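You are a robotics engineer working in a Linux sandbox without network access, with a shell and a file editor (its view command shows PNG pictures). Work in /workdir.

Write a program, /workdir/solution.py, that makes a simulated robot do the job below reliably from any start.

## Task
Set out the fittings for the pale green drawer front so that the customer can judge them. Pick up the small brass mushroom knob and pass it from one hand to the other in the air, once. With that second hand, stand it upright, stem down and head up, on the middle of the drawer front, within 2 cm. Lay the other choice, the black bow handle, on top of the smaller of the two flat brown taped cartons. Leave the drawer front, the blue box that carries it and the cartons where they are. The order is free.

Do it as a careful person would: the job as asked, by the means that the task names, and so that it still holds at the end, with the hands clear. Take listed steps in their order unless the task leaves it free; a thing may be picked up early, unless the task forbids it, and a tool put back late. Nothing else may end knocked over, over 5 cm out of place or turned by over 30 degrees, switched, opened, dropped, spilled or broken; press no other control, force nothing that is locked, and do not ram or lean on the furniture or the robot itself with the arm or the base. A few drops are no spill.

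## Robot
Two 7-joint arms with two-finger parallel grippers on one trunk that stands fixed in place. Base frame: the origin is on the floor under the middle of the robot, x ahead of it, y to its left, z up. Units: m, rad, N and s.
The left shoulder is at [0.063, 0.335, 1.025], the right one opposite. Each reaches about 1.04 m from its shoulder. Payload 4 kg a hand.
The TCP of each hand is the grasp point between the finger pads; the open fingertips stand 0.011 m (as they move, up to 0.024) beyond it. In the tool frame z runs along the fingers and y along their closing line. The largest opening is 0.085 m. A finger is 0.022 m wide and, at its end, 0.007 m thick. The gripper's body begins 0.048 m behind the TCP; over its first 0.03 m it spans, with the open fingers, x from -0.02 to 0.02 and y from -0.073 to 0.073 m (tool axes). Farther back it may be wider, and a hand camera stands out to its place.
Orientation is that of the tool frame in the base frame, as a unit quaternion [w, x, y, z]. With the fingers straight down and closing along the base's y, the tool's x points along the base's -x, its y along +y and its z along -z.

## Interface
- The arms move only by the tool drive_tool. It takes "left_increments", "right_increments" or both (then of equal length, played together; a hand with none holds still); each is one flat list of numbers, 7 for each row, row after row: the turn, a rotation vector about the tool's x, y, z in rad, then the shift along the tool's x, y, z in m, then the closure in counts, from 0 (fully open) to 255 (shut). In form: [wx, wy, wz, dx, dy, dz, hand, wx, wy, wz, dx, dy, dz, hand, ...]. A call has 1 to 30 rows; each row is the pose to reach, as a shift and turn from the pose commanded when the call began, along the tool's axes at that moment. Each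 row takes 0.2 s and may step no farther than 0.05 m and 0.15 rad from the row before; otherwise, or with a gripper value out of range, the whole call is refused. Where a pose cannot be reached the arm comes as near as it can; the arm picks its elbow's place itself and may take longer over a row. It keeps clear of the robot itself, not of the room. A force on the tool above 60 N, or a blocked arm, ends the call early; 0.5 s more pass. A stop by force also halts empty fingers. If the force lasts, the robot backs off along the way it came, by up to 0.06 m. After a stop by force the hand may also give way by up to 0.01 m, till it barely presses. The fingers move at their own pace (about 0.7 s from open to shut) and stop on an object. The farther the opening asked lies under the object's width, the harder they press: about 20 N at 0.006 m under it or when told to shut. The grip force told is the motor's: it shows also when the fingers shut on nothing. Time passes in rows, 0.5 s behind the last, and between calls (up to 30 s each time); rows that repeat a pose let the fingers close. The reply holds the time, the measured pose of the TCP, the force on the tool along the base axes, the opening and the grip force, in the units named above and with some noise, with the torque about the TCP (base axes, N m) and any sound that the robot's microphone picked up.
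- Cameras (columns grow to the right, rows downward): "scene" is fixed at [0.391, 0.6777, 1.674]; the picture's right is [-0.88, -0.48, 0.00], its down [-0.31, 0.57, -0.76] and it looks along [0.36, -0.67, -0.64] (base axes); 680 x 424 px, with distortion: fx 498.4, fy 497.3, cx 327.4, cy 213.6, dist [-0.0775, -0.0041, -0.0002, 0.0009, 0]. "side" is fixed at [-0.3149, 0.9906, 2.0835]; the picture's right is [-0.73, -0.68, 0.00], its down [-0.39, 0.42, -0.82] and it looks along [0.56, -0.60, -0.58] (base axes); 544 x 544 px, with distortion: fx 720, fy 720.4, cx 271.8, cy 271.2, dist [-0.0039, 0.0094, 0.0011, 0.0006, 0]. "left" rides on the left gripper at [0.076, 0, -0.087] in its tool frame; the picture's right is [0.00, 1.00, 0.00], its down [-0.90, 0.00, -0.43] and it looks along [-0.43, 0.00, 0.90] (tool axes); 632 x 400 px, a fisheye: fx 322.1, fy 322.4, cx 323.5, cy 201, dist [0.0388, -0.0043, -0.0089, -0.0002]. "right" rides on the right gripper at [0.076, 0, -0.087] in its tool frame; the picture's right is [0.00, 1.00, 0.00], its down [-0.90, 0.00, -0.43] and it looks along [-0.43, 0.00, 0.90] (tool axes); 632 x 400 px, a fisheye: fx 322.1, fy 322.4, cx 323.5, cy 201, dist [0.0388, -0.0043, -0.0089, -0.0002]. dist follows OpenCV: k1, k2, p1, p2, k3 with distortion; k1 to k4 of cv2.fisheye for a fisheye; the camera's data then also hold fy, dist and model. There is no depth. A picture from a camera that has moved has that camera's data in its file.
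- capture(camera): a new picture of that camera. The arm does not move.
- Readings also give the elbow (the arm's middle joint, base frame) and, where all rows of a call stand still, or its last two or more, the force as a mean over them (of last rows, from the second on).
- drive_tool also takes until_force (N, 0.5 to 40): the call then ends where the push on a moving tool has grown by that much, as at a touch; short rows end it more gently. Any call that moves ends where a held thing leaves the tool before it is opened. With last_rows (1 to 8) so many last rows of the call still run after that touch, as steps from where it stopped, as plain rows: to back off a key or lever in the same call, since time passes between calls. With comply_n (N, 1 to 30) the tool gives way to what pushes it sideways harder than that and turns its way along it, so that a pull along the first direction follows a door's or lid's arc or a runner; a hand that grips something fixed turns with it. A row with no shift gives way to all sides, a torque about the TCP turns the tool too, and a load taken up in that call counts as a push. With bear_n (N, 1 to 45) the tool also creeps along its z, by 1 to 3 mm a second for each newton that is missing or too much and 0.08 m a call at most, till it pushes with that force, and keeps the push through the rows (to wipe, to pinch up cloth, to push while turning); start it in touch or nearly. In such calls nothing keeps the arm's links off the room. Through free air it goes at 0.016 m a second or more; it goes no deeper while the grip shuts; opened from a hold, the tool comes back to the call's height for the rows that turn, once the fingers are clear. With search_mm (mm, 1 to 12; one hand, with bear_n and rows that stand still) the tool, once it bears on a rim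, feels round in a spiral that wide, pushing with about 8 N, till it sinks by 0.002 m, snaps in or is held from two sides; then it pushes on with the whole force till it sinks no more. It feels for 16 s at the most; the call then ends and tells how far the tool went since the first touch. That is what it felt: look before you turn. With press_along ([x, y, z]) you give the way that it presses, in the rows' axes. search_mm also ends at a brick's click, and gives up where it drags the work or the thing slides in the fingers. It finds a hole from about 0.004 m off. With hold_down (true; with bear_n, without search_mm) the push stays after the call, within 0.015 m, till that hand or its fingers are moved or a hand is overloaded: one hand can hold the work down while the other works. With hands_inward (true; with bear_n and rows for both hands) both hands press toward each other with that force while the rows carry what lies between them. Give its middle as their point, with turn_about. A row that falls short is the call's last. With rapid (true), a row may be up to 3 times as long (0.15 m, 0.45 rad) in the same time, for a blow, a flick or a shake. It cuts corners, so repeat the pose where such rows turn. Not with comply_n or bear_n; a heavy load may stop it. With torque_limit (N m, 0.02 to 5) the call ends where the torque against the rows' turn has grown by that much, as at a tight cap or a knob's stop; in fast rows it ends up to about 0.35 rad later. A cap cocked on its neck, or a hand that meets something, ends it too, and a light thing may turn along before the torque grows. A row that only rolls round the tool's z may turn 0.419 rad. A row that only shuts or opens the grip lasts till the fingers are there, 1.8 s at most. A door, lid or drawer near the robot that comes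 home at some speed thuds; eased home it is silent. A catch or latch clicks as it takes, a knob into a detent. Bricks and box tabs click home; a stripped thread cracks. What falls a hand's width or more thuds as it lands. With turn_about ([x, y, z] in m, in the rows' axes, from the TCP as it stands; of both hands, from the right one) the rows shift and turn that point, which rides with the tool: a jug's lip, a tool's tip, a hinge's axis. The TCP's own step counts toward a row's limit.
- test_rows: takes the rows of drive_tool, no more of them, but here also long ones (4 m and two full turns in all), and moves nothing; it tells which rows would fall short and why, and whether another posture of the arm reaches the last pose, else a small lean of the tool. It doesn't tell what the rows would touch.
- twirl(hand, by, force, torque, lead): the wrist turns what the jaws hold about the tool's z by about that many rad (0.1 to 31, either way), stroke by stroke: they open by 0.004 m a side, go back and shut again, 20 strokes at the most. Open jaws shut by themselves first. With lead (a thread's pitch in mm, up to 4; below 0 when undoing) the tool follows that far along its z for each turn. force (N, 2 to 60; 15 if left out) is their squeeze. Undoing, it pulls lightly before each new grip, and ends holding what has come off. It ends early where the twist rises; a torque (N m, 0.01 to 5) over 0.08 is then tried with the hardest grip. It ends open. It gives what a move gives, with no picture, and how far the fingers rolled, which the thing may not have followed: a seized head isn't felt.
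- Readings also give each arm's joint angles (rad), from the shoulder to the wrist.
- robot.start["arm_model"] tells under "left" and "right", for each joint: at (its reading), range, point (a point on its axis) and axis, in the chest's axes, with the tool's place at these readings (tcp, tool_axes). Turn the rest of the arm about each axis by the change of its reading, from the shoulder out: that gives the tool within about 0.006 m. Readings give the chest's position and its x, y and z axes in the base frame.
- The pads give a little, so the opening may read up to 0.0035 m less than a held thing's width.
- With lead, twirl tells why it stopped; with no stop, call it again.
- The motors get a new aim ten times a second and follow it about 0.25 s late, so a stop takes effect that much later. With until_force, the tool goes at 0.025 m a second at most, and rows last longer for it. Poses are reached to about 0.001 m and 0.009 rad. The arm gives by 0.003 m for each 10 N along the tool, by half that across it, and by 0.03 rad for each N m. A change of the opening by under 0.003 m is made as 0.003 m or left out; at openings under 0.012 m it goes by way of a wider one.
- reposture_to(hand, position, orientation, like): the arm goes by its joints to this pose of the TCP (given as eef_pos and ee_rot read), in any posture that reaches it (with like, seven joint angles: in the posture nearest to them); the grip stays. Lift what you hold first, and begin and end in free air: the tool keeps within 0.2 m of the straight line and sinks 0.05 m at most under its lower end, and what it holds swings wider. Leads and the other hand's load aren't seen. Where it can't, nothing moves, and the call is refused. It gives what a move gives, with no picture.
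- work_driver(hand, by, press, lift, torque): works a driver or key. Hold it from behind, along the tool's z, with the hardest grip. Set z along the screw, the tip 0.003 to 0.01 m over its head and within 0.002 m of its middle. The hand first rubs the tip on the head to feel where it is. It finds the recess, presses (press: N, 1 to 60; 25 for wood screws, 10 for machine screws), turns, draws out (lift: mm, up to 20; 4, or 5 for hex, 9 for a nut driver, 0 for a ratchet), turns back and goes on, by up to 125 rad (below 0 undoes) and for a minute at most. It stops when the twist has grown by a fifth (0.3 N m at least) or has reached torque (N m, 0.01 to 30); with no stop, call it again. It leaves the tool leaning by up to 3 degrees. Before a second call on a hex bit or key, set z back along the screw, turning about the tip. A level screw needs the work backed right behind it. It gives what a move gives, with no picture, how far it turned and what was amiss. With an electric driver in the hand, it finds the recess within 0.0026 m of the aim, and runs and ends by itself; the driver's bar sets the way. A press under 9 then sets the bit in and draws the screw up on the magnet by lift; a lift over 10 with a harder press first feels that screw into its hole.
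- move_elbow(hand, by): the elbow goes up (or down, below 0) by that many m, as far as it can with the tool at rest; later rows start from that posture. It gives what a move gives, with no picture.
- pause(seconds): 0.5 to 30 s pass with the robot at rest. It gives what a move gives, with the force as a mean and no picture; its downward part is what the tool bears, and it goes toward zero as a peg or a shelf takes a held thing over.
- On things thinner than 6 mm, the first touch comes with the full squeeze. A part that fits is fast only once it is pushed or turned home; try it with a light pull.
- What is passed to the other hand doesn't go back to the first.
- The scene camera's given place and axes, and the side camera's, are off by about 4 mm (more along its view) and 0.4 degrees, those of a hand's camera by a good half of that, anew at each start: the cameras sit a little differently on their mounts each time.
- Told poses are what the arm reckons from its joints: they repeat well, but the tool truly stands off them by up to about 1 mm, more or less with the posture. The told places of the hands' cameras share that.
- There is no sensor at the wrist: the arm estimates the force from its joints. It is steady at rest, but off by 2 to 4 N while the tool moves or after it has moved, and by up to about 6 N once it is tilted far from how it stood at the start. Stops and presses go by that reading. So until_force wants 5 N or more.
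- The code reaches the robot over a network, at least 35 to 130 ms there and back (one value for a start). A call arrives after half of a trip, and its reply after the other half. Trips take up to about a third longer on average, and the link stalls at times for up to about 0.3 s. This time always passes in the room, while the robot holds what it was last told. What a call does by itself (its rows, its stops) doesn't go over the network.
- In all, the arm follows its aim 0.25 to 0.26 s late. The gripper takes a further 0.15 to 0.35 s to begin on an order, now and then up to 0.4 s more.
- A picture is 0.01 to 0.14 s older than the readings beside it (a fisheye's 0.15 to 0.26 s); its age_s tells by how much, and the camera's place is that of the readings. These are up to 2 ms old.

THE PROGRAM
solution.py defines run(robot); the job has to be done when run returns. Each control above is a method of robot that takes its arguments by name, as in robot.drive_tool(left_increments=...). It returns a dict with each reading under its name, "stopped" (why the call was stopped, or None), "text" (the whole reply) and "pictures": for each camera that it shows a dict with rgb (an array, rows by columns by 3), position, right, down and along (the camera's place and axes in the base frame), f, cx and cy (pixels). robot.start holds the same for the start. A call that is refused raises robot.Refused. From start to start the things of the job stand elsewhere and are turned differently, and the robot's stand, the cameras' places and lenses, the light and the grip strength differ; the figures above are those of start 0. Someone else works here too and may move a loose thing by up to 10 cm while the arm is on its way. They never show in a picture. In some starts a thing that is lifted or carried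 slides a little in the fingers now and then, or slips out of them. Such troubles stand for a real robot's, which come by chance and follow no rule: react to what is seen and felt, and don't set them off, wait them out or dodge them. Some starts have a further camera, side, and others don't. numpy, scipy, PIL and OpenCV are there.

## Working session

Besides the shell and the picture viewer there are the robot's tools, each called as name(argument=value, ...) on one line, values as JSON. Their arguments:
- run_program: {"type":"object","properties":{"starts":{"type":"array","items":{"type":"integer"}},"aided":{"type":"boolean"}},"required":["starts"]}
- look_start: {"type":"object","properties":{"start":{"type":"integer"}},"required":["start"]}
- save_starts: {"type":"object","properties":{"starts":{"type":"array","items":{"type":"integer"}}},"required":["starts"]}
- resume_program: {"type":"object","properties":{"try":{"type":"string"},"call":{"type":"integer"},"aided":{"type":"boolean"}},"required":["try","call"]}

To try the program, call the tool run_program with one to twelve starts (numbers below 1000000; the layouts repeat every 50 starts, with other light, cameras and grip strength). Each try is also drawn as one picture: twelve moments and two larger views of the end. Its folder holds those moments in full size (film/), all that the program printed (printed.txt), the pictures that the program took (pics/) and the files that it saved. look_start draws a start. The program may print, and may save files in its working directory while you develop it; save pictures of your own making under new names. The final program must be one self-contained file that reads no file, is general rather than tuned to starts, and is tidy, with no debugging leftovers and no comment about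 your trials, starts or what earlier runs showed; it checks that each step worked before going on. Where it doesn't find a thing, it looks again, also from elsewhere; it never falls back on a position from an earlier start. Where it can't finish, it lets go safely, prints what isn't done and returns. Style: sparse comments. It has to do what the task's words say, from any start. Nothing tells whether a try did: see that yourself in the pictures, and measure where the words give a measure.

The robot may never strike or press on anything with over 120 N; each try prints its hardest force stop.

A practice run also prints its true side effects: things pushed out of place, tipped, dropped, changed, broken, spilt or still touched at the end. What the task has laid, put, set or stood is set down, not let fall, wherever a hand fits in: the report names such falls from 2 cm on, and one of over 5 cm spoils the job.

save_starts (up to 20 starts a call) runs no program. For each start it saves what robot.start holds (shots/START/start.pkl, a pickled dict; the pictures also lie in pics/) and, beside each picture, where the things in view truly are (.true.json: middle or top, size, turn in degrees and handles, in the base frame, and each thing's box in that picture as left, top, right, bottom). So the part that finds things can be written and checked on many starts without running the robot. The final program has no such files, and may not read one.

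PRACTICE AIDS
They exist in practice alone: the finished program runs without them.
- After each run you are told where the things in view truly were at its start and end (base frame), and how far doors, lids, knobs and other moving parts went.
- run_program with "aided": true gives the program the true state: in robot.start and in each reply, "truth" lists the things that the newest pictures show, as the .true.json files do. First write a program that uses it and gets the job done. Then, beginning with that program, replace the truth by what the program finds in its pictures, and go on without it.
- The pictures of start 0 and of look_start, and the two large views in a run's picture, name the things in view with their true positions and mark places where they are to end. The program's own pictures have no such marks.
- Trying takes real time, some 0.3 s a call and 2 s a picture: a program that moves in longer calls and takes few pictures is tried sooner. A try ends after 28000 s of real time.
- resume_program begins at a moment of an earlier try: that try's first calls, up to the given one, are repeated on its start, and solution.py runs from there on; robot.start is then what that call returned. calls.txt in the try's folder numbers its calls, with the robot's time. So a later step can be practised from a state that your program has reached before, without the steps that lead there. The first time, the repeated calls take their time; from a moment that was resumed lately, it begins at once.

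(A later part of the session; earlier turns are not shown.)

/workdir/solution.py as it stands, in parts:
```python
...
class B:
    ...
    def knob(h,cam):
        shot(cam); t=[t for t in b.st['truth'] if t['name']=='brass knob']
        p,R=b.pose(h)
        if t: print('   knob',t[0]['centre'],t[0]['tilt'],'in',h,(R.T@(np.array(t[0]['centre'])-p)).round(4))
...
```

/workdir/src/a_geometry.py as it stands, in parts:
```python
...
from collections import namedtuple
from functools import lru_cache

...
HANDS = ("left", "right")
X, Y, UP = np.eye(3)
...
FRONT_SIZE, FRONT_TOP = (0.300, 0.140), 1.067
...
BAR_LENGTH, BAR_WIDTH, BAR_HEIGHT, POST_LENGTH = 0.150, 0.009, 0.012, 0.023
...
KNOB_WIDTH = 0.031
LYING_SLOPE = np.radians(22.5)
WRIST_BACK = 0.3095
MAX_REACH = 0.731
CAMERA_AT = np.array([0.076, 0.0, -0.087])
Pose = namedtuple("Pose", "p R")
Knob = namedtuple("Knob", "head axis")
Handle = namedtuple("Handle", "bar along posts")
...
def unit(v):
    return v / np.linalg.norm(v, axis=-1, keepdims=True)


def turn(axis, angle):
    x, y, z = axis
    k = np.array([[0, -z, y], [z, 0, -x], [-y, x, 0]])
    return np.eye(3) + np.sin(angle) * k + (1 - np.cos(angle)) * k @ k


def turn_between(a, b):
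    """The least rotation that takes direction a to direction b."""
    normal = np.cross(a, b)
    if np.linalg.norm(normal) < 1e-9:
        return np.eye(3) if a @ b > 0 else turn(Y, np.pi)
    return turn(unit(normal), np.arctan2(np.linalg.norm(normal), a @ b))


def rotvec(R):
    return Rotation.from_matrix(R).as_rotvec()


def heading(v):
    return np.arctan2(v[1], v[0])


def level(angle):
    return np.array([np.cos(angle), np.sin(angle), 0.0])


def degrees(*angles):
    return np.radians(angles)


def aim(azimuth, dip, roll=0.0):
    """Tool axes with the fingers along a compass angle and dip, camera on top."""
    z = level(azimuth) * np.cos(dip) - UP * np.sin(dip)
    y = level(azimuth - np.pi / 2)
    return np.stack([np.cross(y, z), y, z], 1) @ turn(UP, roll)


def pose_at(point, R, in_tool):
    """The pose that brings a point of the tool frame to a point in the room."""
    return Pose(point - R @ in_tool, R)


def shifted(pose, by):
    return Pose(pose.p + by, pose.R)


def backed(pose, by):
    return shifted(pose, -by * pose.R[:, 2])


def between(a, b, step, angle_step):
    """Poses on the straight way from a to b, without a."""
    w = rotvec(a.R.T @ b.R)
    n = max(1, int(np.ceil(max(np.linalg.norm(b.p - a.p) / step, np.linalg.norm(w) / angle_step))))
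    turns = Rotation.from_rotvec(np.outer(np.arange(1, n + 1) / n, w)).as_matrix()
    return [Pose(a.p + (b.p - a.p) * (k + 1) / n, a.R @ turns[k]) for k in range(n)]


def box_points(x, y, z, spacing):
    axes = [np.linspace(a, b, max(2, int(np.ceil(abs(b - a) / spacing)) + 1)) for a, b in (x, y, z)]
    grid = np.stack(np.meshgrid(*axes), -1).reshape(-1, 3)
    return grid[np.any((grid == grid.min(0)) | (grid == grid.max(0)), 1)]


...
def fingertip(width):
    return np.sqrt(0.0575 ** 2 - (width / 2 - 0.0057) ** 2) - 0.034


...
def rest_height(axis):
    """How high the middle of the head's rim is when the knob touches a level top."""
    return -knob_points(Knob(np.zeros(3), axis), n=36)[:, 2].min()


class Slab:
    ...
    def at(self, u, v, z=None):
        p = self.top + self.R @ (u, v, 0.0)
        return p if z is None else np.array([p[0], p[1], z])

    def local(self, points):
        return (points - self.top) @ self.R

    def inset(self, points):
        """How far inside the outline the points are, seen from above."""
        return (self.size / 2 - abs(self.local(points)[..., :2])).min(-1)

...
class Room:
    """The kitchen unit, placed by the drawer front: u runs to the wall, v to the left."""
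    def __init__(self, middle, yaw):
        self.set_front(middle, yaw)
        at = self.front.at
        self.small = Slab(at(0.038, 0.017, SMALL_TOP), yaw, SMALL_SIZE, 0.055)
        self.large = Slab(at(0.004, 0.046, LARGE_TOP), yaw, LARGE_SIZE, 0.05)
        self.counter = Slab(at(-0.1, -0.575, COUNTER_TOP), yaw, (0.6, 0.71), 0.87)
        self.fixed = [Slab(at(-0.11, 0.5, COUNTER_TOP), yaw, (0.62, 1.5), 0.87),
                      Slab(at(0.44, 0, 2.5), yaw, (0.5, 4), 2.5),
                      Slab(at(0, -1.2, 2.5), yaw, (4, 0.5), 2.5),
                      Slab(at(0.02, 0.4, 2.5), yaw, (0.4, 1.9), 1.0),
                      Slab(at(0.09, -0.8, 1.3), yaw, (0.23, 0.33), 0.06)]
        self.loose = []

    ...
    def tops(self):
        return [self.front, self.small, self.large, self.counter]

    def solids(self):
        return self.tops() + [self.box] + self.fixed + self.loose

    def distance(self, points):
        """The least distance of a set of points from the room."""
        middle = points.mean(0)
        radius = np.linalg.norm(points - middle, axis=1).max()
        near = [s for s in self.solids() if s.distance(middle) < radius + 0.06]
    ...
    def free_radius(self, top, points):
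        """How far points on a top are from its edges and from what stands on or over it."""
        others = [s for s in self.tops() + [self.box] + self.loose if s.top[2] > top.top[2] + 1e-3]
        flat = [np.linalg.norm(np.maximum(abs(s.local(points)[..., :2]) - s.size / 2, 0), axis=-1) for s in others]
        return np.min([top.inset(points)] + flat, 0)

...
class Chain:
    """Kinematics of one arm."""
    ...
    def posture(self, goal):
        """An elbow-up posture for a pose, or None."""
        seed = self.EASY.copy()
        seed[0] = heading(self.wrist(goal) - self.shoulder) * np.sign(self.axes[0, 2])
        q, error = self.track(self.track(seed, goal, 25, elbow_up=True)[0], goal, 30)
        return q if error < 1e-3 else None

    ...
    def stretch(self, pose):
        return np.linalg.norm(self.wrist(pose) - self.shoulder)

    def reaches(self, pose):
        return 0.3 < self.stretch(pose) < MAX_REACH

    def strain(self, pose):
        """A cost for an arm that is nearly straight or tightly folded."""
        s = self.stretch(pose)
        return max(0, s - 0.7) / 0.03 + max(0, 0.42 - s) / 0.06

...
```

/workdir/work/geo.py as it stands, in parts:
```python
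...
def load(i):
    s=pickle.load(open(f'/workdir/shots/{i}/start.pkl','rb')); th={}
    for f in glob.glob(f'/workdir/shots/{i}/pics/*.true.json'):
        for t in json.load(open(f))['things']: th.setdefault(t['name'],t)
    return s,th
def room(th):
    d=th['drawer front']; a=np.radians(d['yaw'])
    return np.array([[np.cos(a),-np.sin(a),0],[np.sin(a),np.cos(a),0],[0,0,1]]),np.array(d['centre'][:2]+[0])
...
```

View /workdir/work/m1.png

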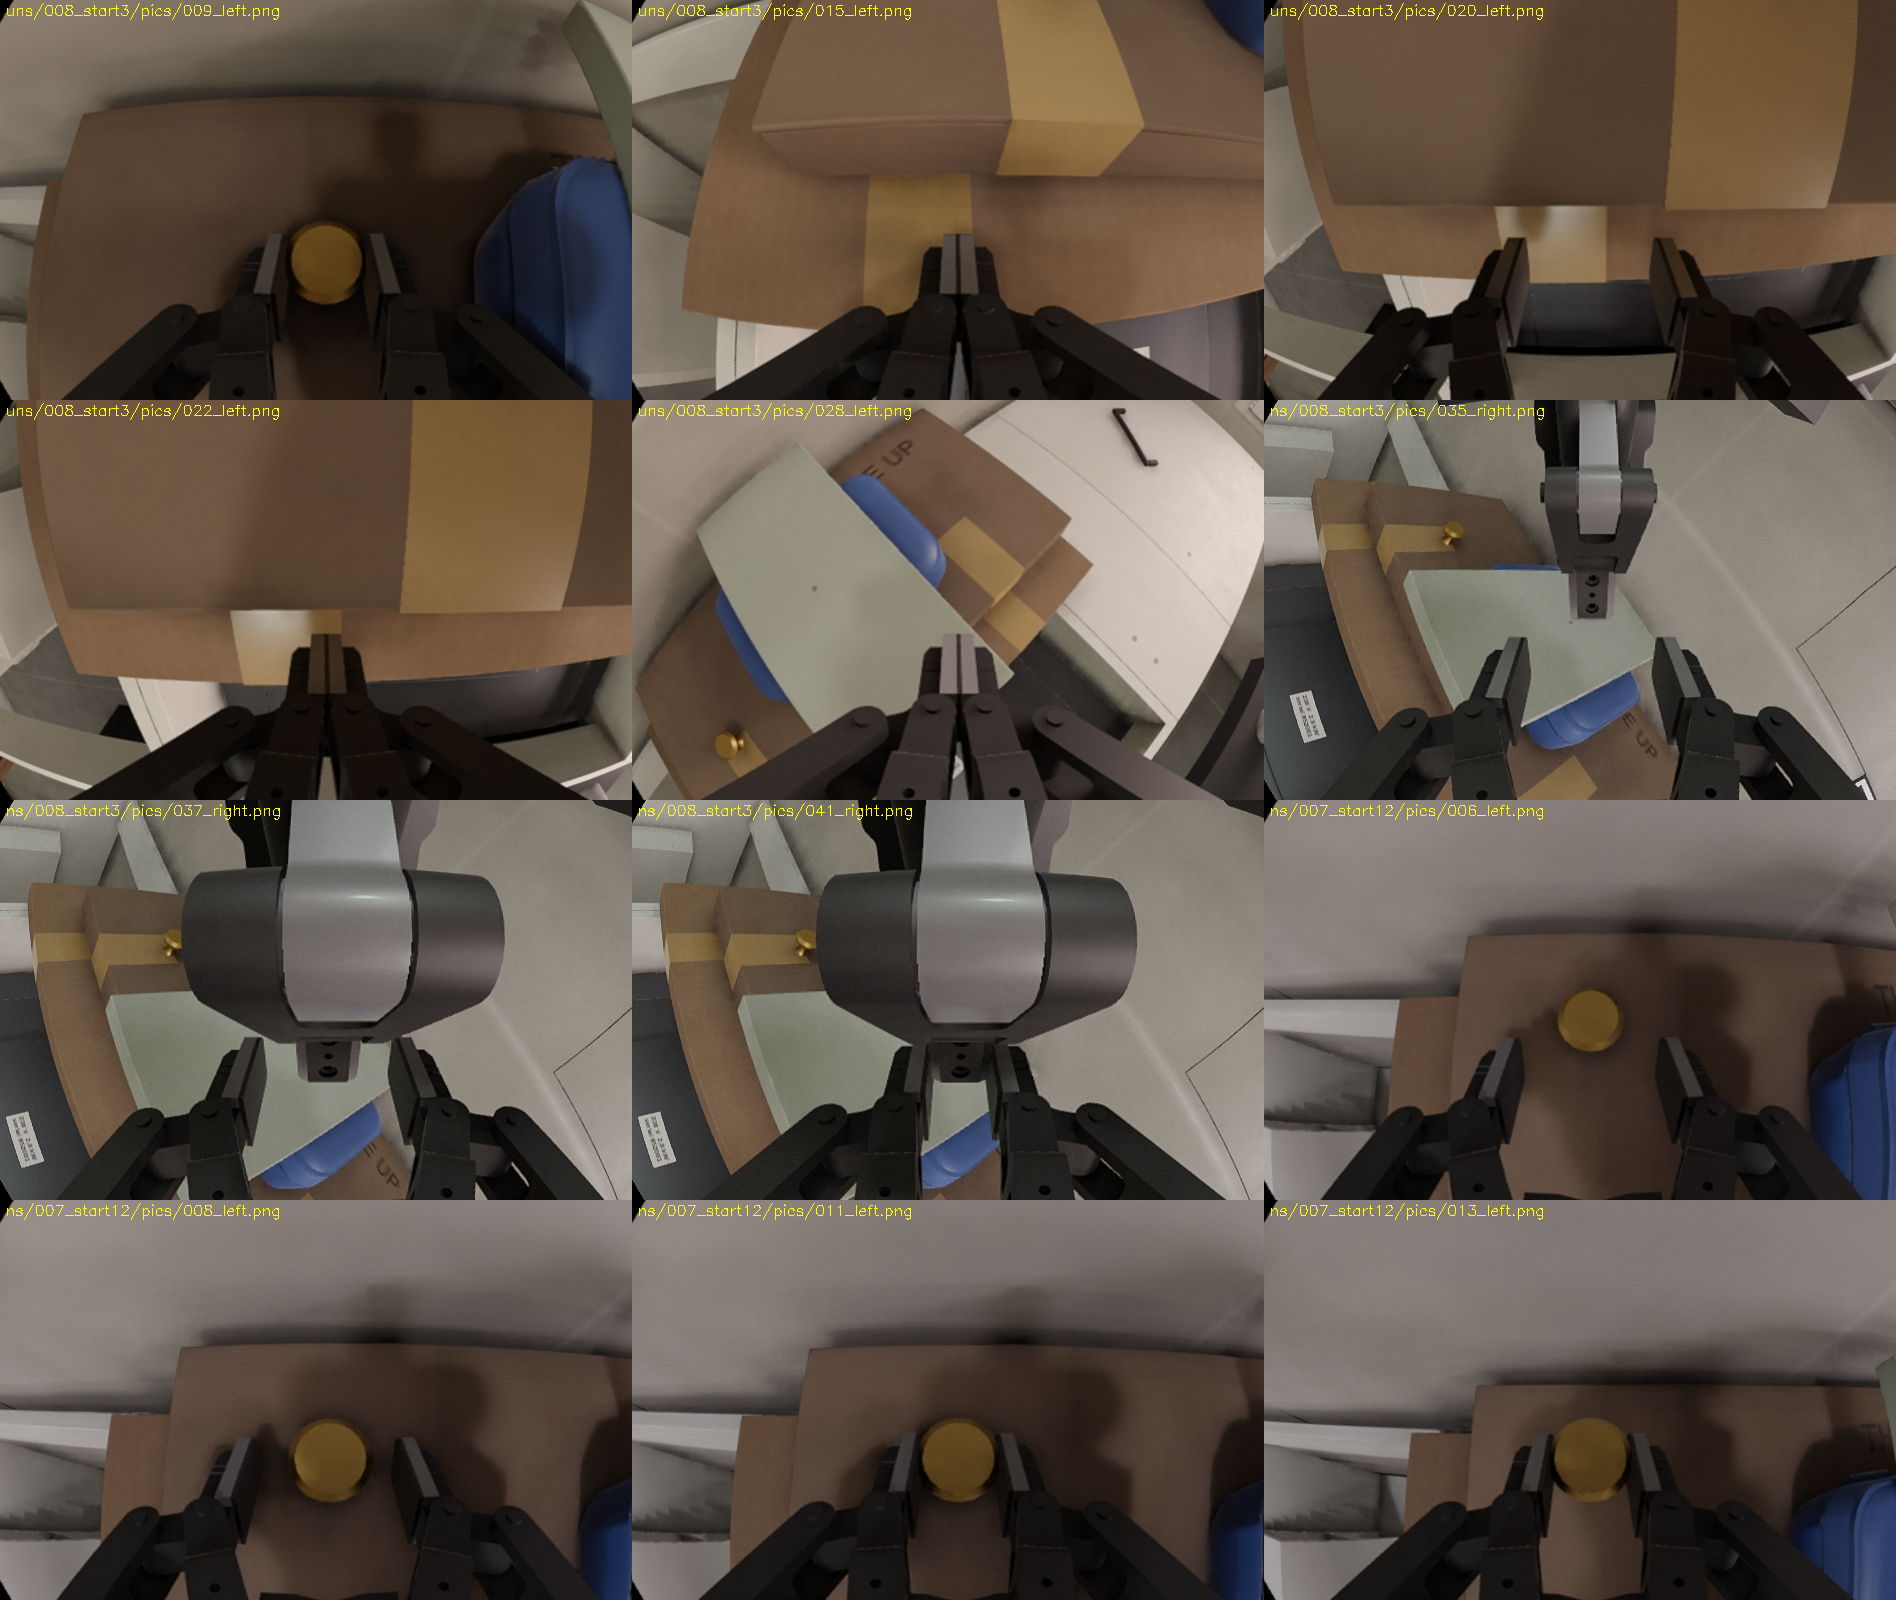

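```bash
cd /workdir && df -h . | tail -1 && python3 - <<'E'
import re
s=open('src/a_geometry.py').read()
s=s.replace('''    def strain(self, pose):''','''    def within_reach(self, pose):
        """The pose itself or, if it is too far, one that leans or lies nearer to the shoulder."""
        for _ in range(12):
            excess = self.stretch(pose) - MAX_REACH
            if excess < 1e-4:
                break
            out = unit(pose.p - self.shoulder)
            if pose.R[2, 2] < -0.85:
                pose = Pose(pose.p, turn(unit(np.cross(pose.R[:, 2], out)), min(0.1, excess / WRIST_BACK)) @ pose.R)
            else:
                pose = shifted(pose, -excess * level(heading(out)))
        return pose

    def strain(self, pose):''')
s=s.replace('''def between(a, b, step, angle_step):
    """Poses on the straight way from a to b, without a."""
    w = rotvec(a.R.T @ b.R)
    n = max(1, int(np.ceil(max(np.linalg.norm(b.p - a.p) / step, np.linalg.norm(w) / angle_step))))
    turns = Rotation.from_rotvec(np.outer(np.arange(1, n + 1) / n, w)).as_matrix()
    return [Pose(a.p + (b.p - a.p) * (k + 1) / n, a.R @ turns[k]) for k in range(n)]
''','''def blend(a, b, shares):
    turns = Rotation.from_rotvec(np.outer(shares, rotvec(a.R.T @ b.R))).as_matrix()
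    return [Pose(a.p + share * (b.p - a.p), a.R @ R) for share, R in zip(shares, turns)]


def apart(a, b):
    return np.linalg.norm(a.p - b.p), np.linalg.norm(rotvec(a.R.T @ b.R))


def way(poses, step):
    """Steps along straight lines through the poses, without the first."""
    steps = []
    for a, b in zip(poses, poses[1:]):
        distance, angle = apart(a, b)
        n = int(np.ceil(max(distance / step, angle / min(0.09, 6 * step)) - 1e-6))
        steps += blend(a, b, np.arange(1, n + 1) / n) if n else []
    return steps or [poses[-1]]
''')
s=s.replace('''def level(angle):''','''def wrapped(angle, period=2 * np.pi):
    return (angle + period / 2) % period - period / 2


def level(angle):''')
s=s.replace('''    def solids(self):
        return self.tops() + [self.box] + self.fixed + self.loose
''','''    def solids(self):
        return self.tops() + [self.box] + self.fixed + list(self.loose.values())

    def height_under(self, point):
        under = [s.top[2] for s in self.tops() if s.inset(point) > 0 and s.top[2] < point[2] + 0.005]
        return max(under, default=0.0)
''')
s=s.replace("self.loose = []","self.loose = {}")
s=s.replace("others = [s for s in self.tops() + [self.box] + self.loose if","others = [s for s in (*self.tops(), self.box, *self.loose.values()) if")
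open('src/a_geometry.py','w').write(s)
E
cat > src/c_plans.py <<'E'


# Planning

KNOB_JAWS, HANDLE_JAWS, PASS_JAWS = 0.044, 0.034, 0.048
AXIAL_HOLD = np.array([0.0, 0.0, 0.017])
PASS_HOLD, PASS_DIP = np.array([0.002, 0.0, 0.015]), np.radians(14)
GOOD_GAP, LEAST_GAP = 0.010, 0.002


def best_plan(chain, options, penalty):
    """The cheapest of (cost, pose, ...) options once a costly penalty (None: no good) is added."""
    best, best_cost = None, np.inf
    for option in sorted(options, key=lambda o: o[0]):
        if option[0] >= best_cost - 0.05:
            break
        extra = penalty(*option[1:])
        if extra is not None and option[0] + extra < best_cost and chain.posture(option[1]) is not None:
            best, best_cost = option, option[0] + extra
    return best and (best_cost, *best[1:])


def approach_penalty(room, chain, pose, widths, least=LEAST_GAP, backs=(0.02, 0.045, 0.07)):
    """A cost for the tightest place on the way along the fingers to a pose."""
    gap = np.inf
    for back, width in [(0, w) for w in widths] + [(b, max(widths)) for b in backs]:
        gap = min(gap, room.gap(chain.within_reach(backed(pose, back)), width))
        if gap < least:
            return None
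    return 8 * (max(0, GOOD_GAP - gap) / GOOD_GAP) ** 2


def pad_hold(R, height, width, hold, clear=0.002):
    """Where between the pads to hold a thing at this height, so that they clear the top below."""
    tip = fingertip(width)
    corners = np.array([(x, y, tip) for x in (-0.011, 0.011) for y in (-width / 2 - 0.007, width / 2 + 0.007)])
    lack = clear - height - ((corners - hold) @ R[2]).min()
    if lack > 0:
        up = R[2] * (1, 0, 1)
        hold = hold - up * lack / (up @ up)
    return hold if abs(hold[0]) < 0.008 and hold[2] < tip - 0.002 else None


def plan_view(room, chain, target, swing=0.0, distance=0.28, slope=np.radians(55)):
    """A pose in free air from which the hand's camera sees a point."""
    options = []
    for turned in np.radians(np.arange(-45, 46, 15)):
        for steep in np.radians(np.arange(25, 81, 5)):
            R = aim(chain.bearing(target) + turned, steep - np.radians(17))
            sight = aim(chain.bearing(target) + turned, steep)[:, 2]
            for far in distance + np.arange(0, 0.31, 0.03):
                pose = pose_at(target - far * sight, R, CAMERA_AT)
                if chain.reaches(pose):
                    options.append((2 * chain.strain(pose) + 2 * abs(turned - swing) + 2 * abs(steep - slope) + 6 * far, pose))
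    plan = best_plan(chain, options, lambda pose: 0 if room.gap(pose, KNOB_JAWS) > 0.04 else None)
    return plan and plan[1]


def hold_angle(axis):
    """The knob's axis in the tool: 0 with the head to the camera, 90 degrees with it to the palm."""
    return np.arctan2(-axis[2], axis[0])


def held_axis(angle):
    return np.array([np.cos(angle), 0, -np.sin(angle)])


def knob_in_tool(knob, pose):
    return Knob(pose.R.T @ (knob.head - pose.p), pose.R.T @ knob.axis)


def knob_in_room(held, pose):
    return Knob(pose.p + pose.R @ held.head, pose.R @ held.axis)


def is_lying(knob):
    return abs(knob.axis[2]) < 0.7


def knob_grips(chain, knob, dips=np.radians(np.r_[20:70:5, 70:121:10])):
    """Grips on the knob as (cost, pose): across the rim of its head or, if it lies, also from end to end."""
    bearing, head = chain.bearing(knob.head), knob.head
    if is_lying(knob):
        middle = head - 0.007 * knob.axis
        grips = [(heading(knob.axis) + side + skew, dip, 0, 12 * abs(skew), point)
                 for side, point in zip(degrees(0, 90, 180, 270), (head, middle, head, middle))
                 for skew in degrees(0, -10, 10, -20, 20) for dip in dips]
    else:
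        grips = [(bearing + swing, dip, roll, 5 * abs(roll), head)
                 for swing in np.radians(np.arange(-90, 91, 7.5)) for dip in dips
                 for roll in (degrees(0, -12, 12, -24, 24) if dip < 1 and knob.axis[2] > 0 else [0])]
    ground = head[2] - rest_height(knob.axis)
    for azimuth, dip, roll, cost, point in grips:
        R = aim(azimuth, dip, roll)
        hold = pad_hold(R, point[2] - ground, KNOB_WIDTH, AXIAL_HOLD - UP * 0.005 * abs(np.cos(dip)))
        if hold is not None and chain.reaches(pose := pose_at(point, R, hold)):
            yield cost + chain.strain(pose) + 0.5 * (1 - np.cos(azimuth - bearing)), pose


def resting_dips(axis):
    """For each way in which the knob can rest, the dips of the tool that set it down so."""
    dips = np.radians(np.arange(20, 129, 4))
    slopes = np.arcsin(axis[0] * np.cos(dips) - axis[2] * np.sin(dips))
    order = np.argsort(abs(slopes - LYING_SLOPE) + 0.1 * abs(dips - 1))
    ways = {"lying": [dips[k] for k in order if 0.14 < slopes[k] < 0.6][:1]}
    for name, dip in (("upright", hold_angle(axis)), ("inverted", hold_angle(-axis))):
        ways[name] = [dip] if abs(axis[1]) < 0.25 and 0.2 < dip < 2 else []
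    return ways


def giver_wish(axis):
    """How far a hold is from one that serves for the pass."""
    if abs(axis[2]) > 0.9995:
        return 0
    ways = resting_dips(axis)
    dips = ways["upright"] + ways["inverted"]
    return 6 + 2 * abs(dips[0] - 0.9) if dips else 14 if ways["lying"] else 40


def taker_wish(axis):
    """How far a hold is from one that stands the knob on the drawer front."""
    ways = resting_dips(axis)
    if ways["upright"]:
        return min(8, 12 * abs(ways["upright"][0] - 0.4))
    return 14 + 2 * abs(ways["lying"][0] - 0.9) if ways["lying"] else 22 if ways["inverted"] else 40


def plan_knob_pick(room, chain, knob, wish):
    options = [(cost + wish(pose.R.T @ knob.axis), pose) for cost, pose in knob_grips(chain, knob)]
    for least in (LEAST_GAP, -0.012):
        plan = best_plan(chain, options, lambda pose: approach_penalty(room, chain, pose, (KNOB_WIDTH, KNOB_JAWS), least))
        if plan:
            return plan
    return None


def plan_standing(room, chain, held, spot, dips, shorts=(0,)):
    """The pose that sets a held knob on a spot; if need be with a later dip, or short of the spot."""
    bearing, options = chain.bearing(spot), []
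    for dip in dips:
        head = spot + UP * rest_height(aim(0, dip) @ held.axis)
        for azimuth in bearing + np.radians(np.arange(-100, 101, 4)):
            for short in shorts:
                pose = pose_at(head - short * level(bearing), aim(azimuth, dip), held.head)
                if chain.reaches(pose):
                    cost = chain.strain(pose) + 20 * abs(dip - dips[0]) + 250 * short + 2 * (1 - np.cos(azimuth - bearing))
                    options.append((cost, pose))
    return best_plan(chain, options, lambda pose: approach_penalty(room, chain, pose, (KNOB_WIDTH, KNOB_JAWS), backs=(0.02, 0.05)))


def plan_on_front(room, chain, held):
    if abs(held.axis[1]) > 0.2:
        return None
    dips = hold_angle(held.axis) + degrees(0, -4, 4, -8, 8, -11, 11)
    plan = plan_standing(room, chain, held, room.front.top, dips, (0, 0.004, 0.008, 0.011))
    return plan and plan[1]


def plan_put_down(room, chain, held, near, order):
    """A pose that sets the knob down, the best way up, where the same hand can take it from straight above."""
    spots = []
    for top in (room.small, room.large, room.counter):
        for point, free in zip(*room.spots(top, 0.0125 if top is room.large else 0.02)):
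            above = pose_at(point + 0.025 * UP, aim(0, np.pi / 2), AXIAL_HOLD)
            if free > 0.024 and chain.reaches(above):
                spots.append((point, 3 * np.linalg.norm(point - near) + 0.3 * chain.strain(above), min(free, 0.07)))
    for name in order:
        for dip in resting_dips(held.axis)[name]:
            room_wish = 0.15 if name == "lying" else 0.05
            ranked = sorted(spots, key=lambda s: s[1] + room_wish / s[2])
            reached = [p for p, _, _ in ranked if chain.reaches(Pose(p + 0.02 * UP, aim(chain.bearing(p), dip)))]
            for point in reached[:30] + reached[30::15]:
                grips = list(knob_grips(chain, Knob(point + 0.02 * UP, UP), [np.pi / 2]))
                if best_plan(chain, grips, lambda pose: approach_penalty(room, chain, pose, (KNOB_JAWS,), 0.007)):
                    if plan := plan_standing(room, chain, held, point, [dip]):
                        return plan[1]
    return None


def crosswise(axis, side):
    """The taker's axes in those of the giver, who holds the knob with its head to the palm or away from it."""
    return aim(side * np.pi / 2, -np.sign(axis[2]) * np.pi / 2).T @ aim(0, PASS_DIP)


def taker_pose(giver, held, side):
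    return pose_at(giver.p + giver.R @ held.head, giver.R @ crosswise(held.axis, side), PASS_HOLD)


def plan_pass(room, giver, taker, axis):
    """The giver's pose for the pass, low over the drawer front, and the side that the taker comes from."""
    options, held = [], Knob(AXIAL_HOLD, axis)
    crossings = [(side, crosswise(axis, side)) for side in (-1, 1)]
    rolls = np.radians(np.arange(-60, 61, 10) if axis[2] < 0 else np.r_[-130:-69:10, 70:131:10])
    bearing = taker.bearing(room.front.top)
    for swing, dip, roll in product(np.radians(np.arange(-40, 41, 10)), degrees(-5, 0, 5, 10, 15, 20), rolls):
        R = aim(bearing + swing, dip, roll)
        for side, crossing in crossings:
            if (first_R := R @ crossing.T)[2, 0] <= 0:
                continue
            for u, rise in product((-0.02, -0.06, -0.1), (0.06, 0.075, 0.09, 0.12)):
                head = room.front.at(u, 0, FRONT_TOP + rise)
                first, second = pose_at(head, first_R, AXIAL_HOLD), pose_at(head, R, PASS_HOLD)
                if taker.reaches(second) and giver.reaches(first) and giver.reaches(backed(first, 0.05)):
                    cost = 30 * rise - 10 * u + abs(roll) + abs(swing) + giver.strain(first) + taker.strain(second)
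                    options.append((cost, first, side))

    def penalty(first, side):
        second = taker_pose(first, held, side)
        if min(room.gap(second, PASS_JAWS), room.gap(backed(second, 0.09), PASS_JAWS), room.gap(first, PASS_JAWS)) < 0.02:
            return None
        return None if taker.posture(second) is None else 0

    plan = best_plan(giver, options, penalty)
    return plan and plan[1:]


def handle_frame(handle):
    return np.stack([handle.along, handle.posts, np.cross(handle.along, handle.posts)], 1)


def handle_points(handle):
    shape = box_points((-BAR_LENGTH / 2, BAR_LENGTH / 2), (-BAR_WIDTH / 2, BAR_WIDTH / 2 + POST_LENGTH),
                       (-BAR_HEIGHT / 2, BAR_HEIGHT / 2), 0.03)
    return handle.bar + shape @ handle_frame(handle).T


def handle_in_tool(handle, pose):
    return Handle(pose.R.T @ (handle.bar - pose.p), pose.R.T @ handle.along, pose.R.T @ handle.posts)


def handle_grips(chain, handle):
    """Grips across the middle of the bar as (cost, pose, dip)."""
    for azimuth in heading(handle.along) + np.array([0, np.pi]):
        for dip in np.radians(np.arange(30, 111, 5)):
            for lean in degrees(0, -7, 7, -14, 14, -21, 21):
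                R = turn(level(azimuth), lean) @ aim(azimuth, dip)
                hold = pad_hold(R, BAR_HEIGHT / 2, BAR_WIDTH, np.array([0, 0, 0.017]), clear=0.0015)
                if hold is not None and chain.reaches(pose := pose_at(handle.bar, R, hold)):
                    yield chain.strain(pose) + 25 * abs(lean) - np.cos(azimuth - chain.bearing(handle.bar)), pose, dip


def plan_laying(room, chain, held, top, spots, spread=90):
    """The pose that lays a held handle flat, well inside the free part of a top."""
    up = handle_frame(held)[:, 2]
    flat = turn_between(up * np.sign(up @ (1, 0, -1)), UP)
    flat = turn(UP, np.pi / 2 - heading(-flat[:, 1])) @ flat
    outline, options = handle_points(held), []
    for spot in spots:
        for swing in np.radians(np.arange(-spread, spread + 1, 10)):
            pose = pose_at(spot + UP * BAR_HEIGHT / 2, turn(UP, chain.bearing(spot) + swing) @ flat, held.bar)
            if chain.reaches(shifted(pose, 0.01 * UP)):
                free = room.free_radius(top, pose.p + outline @ pose.R.T).min()
                if free > 0.012:
                    options.append((chain.strain(pose) + 0.08 / min(free, 0.05) + abs(swing), pose))
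    return best_plan(chain, options, lambda pose: approach_penalty(room, chain, shifted(pose, 0.002 * UP), (BAR_WIDTH, HANDLE_JAWS)))


def free_spots(room, top, least, spacing):
    points, free = room.spots(top, spacing)
    return points[free > least]


def plan_handle_pick(room, chain, handle):
    """The best grip on the handle; one that can also lay it on the carton is preferred."""
    spots, laying = free_spots(room, room.small, 0.04, 0.025), {}

    def penalty(pose, dip):
        tight = approach_penalty(room, chain, pose, (BAR_WIDTH, HANDLE_JAWS))
        if tight is None:
            return None
        if dip not in laying:
            square = pose_at(handle.bar, aim(heading(handle.along), dip), np.array([0, 0, 0.02]))
            plan = plan_laying(room, chain, handle_in_tool(handle, square), room.small, spots, 50)
            laying[dip] = min(plan[0], 9) if plan else 9
        return tight + laying[dip]

    return best_plan(chain, list(handle_grips(chain, handle)), penalty)
E
sed -i 's/^from functools import lru_cache/from functools import lru_cache\nfrom itertools import product/' src/a_geometry.py
cat > work/offline.py <<'E'
import sys,time; sys.path.insert(0,'/workdir/work')
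from geo import load
exec(open('/workdir/src/a_geometry.py').read()+open('/workdir/src/c_plans.py').read())
np.set_printoptions(linewidth=200,suppress=True,precision=3)
def desc(room,ch,pose,w):
    z=pose.R[:,2]; return 'az%4d dip%3d roll%3d st%.3f gap%4.1f'%(np.degrees(heading(-pose.R[:,1])-np.pi/2+np.pi)%360-180,np.degrees(np.arctan2(-z[2],pose.R[2,0])),np.degrees(np.arcsin(pose.R[2,1])),ch.stretch(pose),1e3*room.gap(pose,w))
def true_handle(t):
    a=level(np.radians(t['yaw'])); n=np.cross(UP,a); return Handle(np.array(t['centre'])-.0115*n,a,n)
if __name__=='__main__':
 for i in eval(sys.argv[1]):
    s,th=load(i); D=th['drawer front']; room=Room(D['centre'],np.radians(D['yaw'])); ch={h:Chain(s,h) for h in HANDS}
    if 'k' in sys.argv[2]:
        K=Knob(np.array(th['brass knob']['centre'])+.007*UP,UP); t0=time.time()
        g,t=('right','left') if i==29 else ('left','right')
        pk=plan_knob_pick(room,ch[g],K,giver_wish); t1=time.time()
        if not pk: print(i,'NO PICK'); continue
        held=knob_in_tool(K,pk[1])
        rg=plan_put_down(room,ch[g],held,K.head,['upright']); t2=time.time()
        ps=plan_pass(room,ch[g],ch[t],-UP); t3=time.time();ps2=plan_pass(room,ch[g],ch[t],UP)
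        pl=plan_on_front(room,ch[t],Knob(PASS_HOLD,held_axis(PASS_DIP))); t4=time.time()
        print(i,'K',room.front.local(K.head)[:2],desc(room,ch[g],pk[1],KNOB_JAWS),'| rg',rg and room.front.local(rg.p+rg.R@held.head)[:2],'| pass',[ps and (room.front.local(ps[0].p+ps[0].R@AXIAL_HOLD)[[0,2]]) for ps in (ps,ps2)],'| place',pl and desc(room,ch[t],pl,KNOB_JAWS),pl and '%.0f'%(1e3*np.linalg.norm(room.front.local(pl.p+pl.R@PASS_HOLD)[:2])),'t',np.diff([t0,t1,t2,t3,t4]).round(0),flush=True)
    if 'h' in sys.argv[2]:
        H=true_handle(th['bow handle']); t0=time.time(); c=ch['right']
        pk=plan_handle_pick(room,c,H); t1=time.time()
        if not pk: print(i,'NO HANDLE PICK', H.bar, np.degrees(wrapped(heading(H.along)-c.bearing(H.bar),np.pi)), np.linalg.norm((H.bar-c.shoulder)[:2])); continue
        held=handle_in_tool(H,pk[1]); pl=plan_laying(room,c,held,room.small,free_spots(room,room.small,.03,.015)); t2=time.time()
        print(i,'H r%.2f rel%4d'%(np.linalg.norm((H.bar-c.shoulder)[:2]),np.degrees(wrapped(heading(H.along)-c.bearing(H.bar),np.pi))),desc(room,c,pk[1],HANDLE_JAWS),'| lay',pl and (desc(room,c,pl[1],HANDLE_JAWS),room.front.local(pl[1].p)[:2],round(pl[0],1)),np.diff([t0,t1,t2]).round(0),flush=True)
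E
(python3 work/offline.py "[0,1,4,6,24,29,34,23]" k > work/o1.txt 2>&1 & python3 work/offline.py "range(50)" h > work/o2.txt 2>&1; wait); cat work/o1.txt work/o2.txt
```

```text
/dev/vda        252G  1.7G   80G   3% /
<string>:443: RuntimeWarning: invalid value encountered in arcsin
0 K [0.105 0.151] az -28 dip 35 roll  0 st0.699 gap11.3 | rg [-0.131  0.206] | pass [array([-0.02,  0.06]), array([-0.02,  0.06])] | place az  55 dip 14 roll  0 st0.661 gap 9.5 0 t [0. 0. 0. 0.]
1 K [0.038 0.189] az  10 dip 50 roll  0 st0.597 gap12.3 | rg [-0.131  0.194] | pass [array([-0.02,  0.06]), array([-0.02,  0.06])] | place az  57 dip 13 roll  0 st0.654 gap10.7 0 t [0. 0. 0. 0.]
4 K [0.032 0.186] az   2 dip 49 roll  0 st0.674 gap12.3 | rg [-0.131  0.169] | pass [array([-0.02,  0.06]), array([-0.02,  0.06])] | place az  56 dip 14 roll  0 st0.695 gap10.7 0 t [0. 0. 0. 0.]
6 K [0.138 0.122] az -49 dip 25 roll  0 st0.716 gap 6.3 | rg [-0.131  0.156] | pass [array([-0.02,  0.06]), array([-0.02,  0.06])] | place az  57 dip 14 roll  0 st0.613 gap10.7 0 t [0. 0. 0. 0.]
24 K [0.15  0.083] az -21 dip 37 roll 19 st0.715 gap-6.7 | rg None | pass [array([-0.02,  0.06]), array([-0.02,  0.06])] | place az  57 dip 14 roll  0 st0.618 gap10.7 0 t [0. 0. 0. 0.]
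29 K [0.139 0.272] az  -3 dip 40 roll  0 st0.684 gap11.4 | rg [ 0.057 -0.183] | pass [array([-0.02,  0.06]), array([-0.06,  0.06])] | place None None t [0. 0. 0. 1.]
34 K [-0.063  0.234] az   2 dip 50 roll  0 st0.585 gap12.3 | rg [-0.131  0.219] | pass [array([-0.02,  0.06]), array([-0.02,  0.06])] | place az  57 dip 14 roll  0 st0.684 gap10.7 0 t [0. 0. 0. 0.]
23 K [-0.044  0.18 ] az  13 dip 50 roll  0 st0.575 gap12.3 | rg [-0.131  0.169] | pass [array([-0.02,  0.06]), array([-0.02 ,  0.075])] | place az  57 dip 13 roll  0 st0.723 gap10.7 0 t [0. 0. 0. 1.]
0 H r0.55 rel -10 az -42 dip 80 roll  0 st0.528 gap 7.6 | lay None [0. 0.]
1 H r0.70 rel  18 az   5 dip 80 roll  0 st0.674 gap 7.6 | lay None [0. 0.]
2 H r0.44 rel -62 az -50 dip 80 roll  0 st0.449 gap 7.6 | lay None [0. 0.]
3 H r0.72 rel -20 az -32 dip 80 roll  0 st0.692 gap 7.6 | lay None [0. 0.]
4 H r0.67 rel  -3 az -32 dip 80 roll  0 st0.642 gap 7.6 | lay None [0. 0.]
5 H r0.77 rel -42 az -62 dip 29 roll  0 st0.593 gap 7.1 | lay ('az  14 dip 30 roll  0 st0.602 gap 7.1', array([ 0.023, -0.207]), np.float64(1.9)) [0. 0.]
6 H r0.66 rel  67 az  30 dip 80 roll  0 st0.661 gap 7.6 | lay None [0. 0.]
7 H r0.58 rel   6 az   5 dip 80 roll  0 st0.548 gap 7.6 | lay None [0. 0.]
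8 H r0.59 rel  -3 az -32 dip 80 roll  0 st0.560 gap 7.6 | lay None [0. 0.]
9 H r0.72 rel  65 az  50 dip 75 roll  0 st0.706 gap 7.6 | lay None [0. 0.]
10 H r0.63 rel  57 az  43 dip 80 roll  0 st0.630 gap 7.6 | lay None [0. 0.]
11 H r0.61 rel -13 az -29 dip 80 roll  0 st0.582 gap 7.6 | lay None [0. 0.]
12 NO HANDLE PICK [ 0.828 -0.352  0.876] -83.682839734329 0.7655585228966847
13 H r0.66 rel -88 az-108 dip 80 roll  0 st0.685 gap 7.6 | lay None [0. 0.]
14 H r0.48 rel -10 az -14 dip 80 roll  0 st0.460 gap 7.6 | lay None [0. 0.]
15 H r0.71 rel  32 az   6 dip 75 roll  0 st0.661 gap 7.6 | lay ('az   5 dip 75 roll  0 st0.727 gap 7.6', array([ 0.018, -0.218]), np.float64(3.4)) [0. 0.]
16 H r0.51 rel  12 az -14 dip 80 roll  0 st0.486 gap 7.6 | lay None [0. 0.]
17 H r0.64 rel  18 az  -3 dip 80 roll  0 st0.616 gap 7.6 | lay None [0. 0.]
18 H r0.63 rel -42 az -68 dip 80 roll  0 st0.611 gap 7.6 | lay None [0. 0.]
19 H r0.50 rel  -9 az -43 dip 80 roll  0 st0.474 gap 7.6 | lay None [0. 0.]
20 H r0.51 rel -80 az-112 dip 80 roll  0 st0.538 gap 7.6 | lay None [0. 0.]
21 H r0.58 rel -80 az-105 dip 75 roll  0 st0.593 gap 7.6 | lay ('az   5 dip 75 roll  0 st0.727 gap 7.6', array([ 0.018, -0.218]), np.float64(3.4)) [0. 0.]
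22 H r0.85 rel  25 az  24 dip 29 roll  0 st0.604 gap 7.1 | lay ('az  13 dip 30 roll  0 st0.601 gap 7.1', array([ 0.023, -0.176]), np.float64(2.0)) [0. 0.]
23 H r0.71 rel  62 az  52 dip 75 roll  0 st0.700 gap 7.6 | lay None [0. 0.]
24 H r0.68 rel -55 az -81 dip 80 roll  0 st0.672 gap 7.6 | lay None [0. 0.]
25 H r0.75 rel  -9 az  -9 dip 29 roll  0 st0.477 gap 7.1 | lay ('az  10 dip 30 roll  0 st0.584 gap 7.1', array([ 0.023, -0.176]), np.float64(2.0)) [0. 0.]
26 H r0.44 rel  67 az  68 dip 80 roll  0 st0.458 gap 7.6 | lay None [0. 0.]
27 H r0.53 rel -10 az -21 dip 75 roll  0 st0.479 gap 7.6 | lay ('az  17 dip 75 roll  0 st0.720 gap 7.6', array([ 0.003, -0.189]), np.float64(3.8)) [0. 0.]
28 H r0.63 rel -86 az-112 dip 80 roll  0 st0.649 gap 7.6 | lay None [0. 0.]
29 H r0.55 rel  73 az -21 dip 90 roll  0 st0.577 gap 7.6 | lay ('az -33 dip 90 roll  0 st0.658 gap 7.6', array([ 0.037, -0.203]), np.float64(1.8)) [1. 0.]
30 H r0.64 rel -16 az -50 dip 80 roll  0 st0.614 gap 7.6 | lay None [0. 0.]
31 H r0.67 rel -89 az-106 dip 75 roll  0 st0.695 gap 7.6 | lay ('az   5 dip 75 roll  0 st0.727 gap 7.6', array([ 0.018, -0.218]), np.float64(3.4)) [0. 0.]
32 H r0.47 rel  60 az  42 dip 80 roll  0 st0.476 gap 7.6 | lay None [0. 0.]
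33 H r0.50 rel -57 az -54 dip 80 roll  0 st0.499 gap 7.6 | lay None [0. 0.]
34 H r0.69 rel -73 az -77 dip 29 roll  0 st0.671 gap 7.1 | lay ('az   9 dip 30 roll  0 st0.630 gap 7.1', array([ 0.022, -0.175]), np.float64(2.0)) [0. 0.]
35 H r0.44 rel -31 az -42 dip 80 roll  0 st0.429 gap 7.6 | lay None [0. 0.]
36 H r0.64 rel -12 az -19 dip 80 roll  0 st0.612 gap 7.6 | lay None [0. 0.]
37 H r0.72 rel   4 az   3 dip 80 roll  0 st0.689 gap 7.6 | lay None [0. 0.]
38 H r0.55 rel  36 az   7 dip 80 roll  0 st0.537 gap 7.6 | lay None [0. 0.]
39 H r0.52 rel  86 az  84 dip 80 roll  0 st0.551 gap 7.6 | lay None [0. 0.]
40 H r0.57 rel -89 az-124 dip 80 roll  0 st0.596 gap 7.6 | lay None [0. 0.]
41 H r0.74 rel -12 az -26 dip 29 roll  0 st0.473 gap 7.1 | lay ('az  16 dip 29 roll  0 st0.562 gap 7.1', array([ 0.023, -0.177]), np.float64(1.9)) [0. 0.]
42 H r0.41 rel  47 az  46 dip 85 roll  0 st0.429 gap 7.6 | lay None [0. 0.]
43 H r0.64 rel  66 az  58 dip 80 roll  0 st0.643 gap 7.6 | lay None [0. 0.]
44 H r0.52 rel -69 az -75 dip 80 roll  0 st0.533 gap 7.6 | lay None [0. 0.]
45 H r0.47 rel  -3 az -18 dip 80 roll  0 st0.450 gap 7.6 | lay None [0. 0.]
46 H r0.59 rel  12 az   4 dip 80 roll  0 st0.564 gap 7.6 | lay None [0. 0.]
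47 H r0.46 rel -77 az -95 dip 80 roll  0 st0.480 gap 7.6 | lay None [0. 0.]
48 H r0.78 rel -46 az -51 dip 29 roll  0 st0.621 gap 7.1 | lay ('az   8 dip 29 roll  0 st0.606 gap 7.1', array([ 0.022, -0.205]), np.float64(2.1)) [0. 0.]
49 H r0.58 rel  40 az  31 dip 80 roll  0 st0.564 gap 7.6 | lay None [0. 0.]
```

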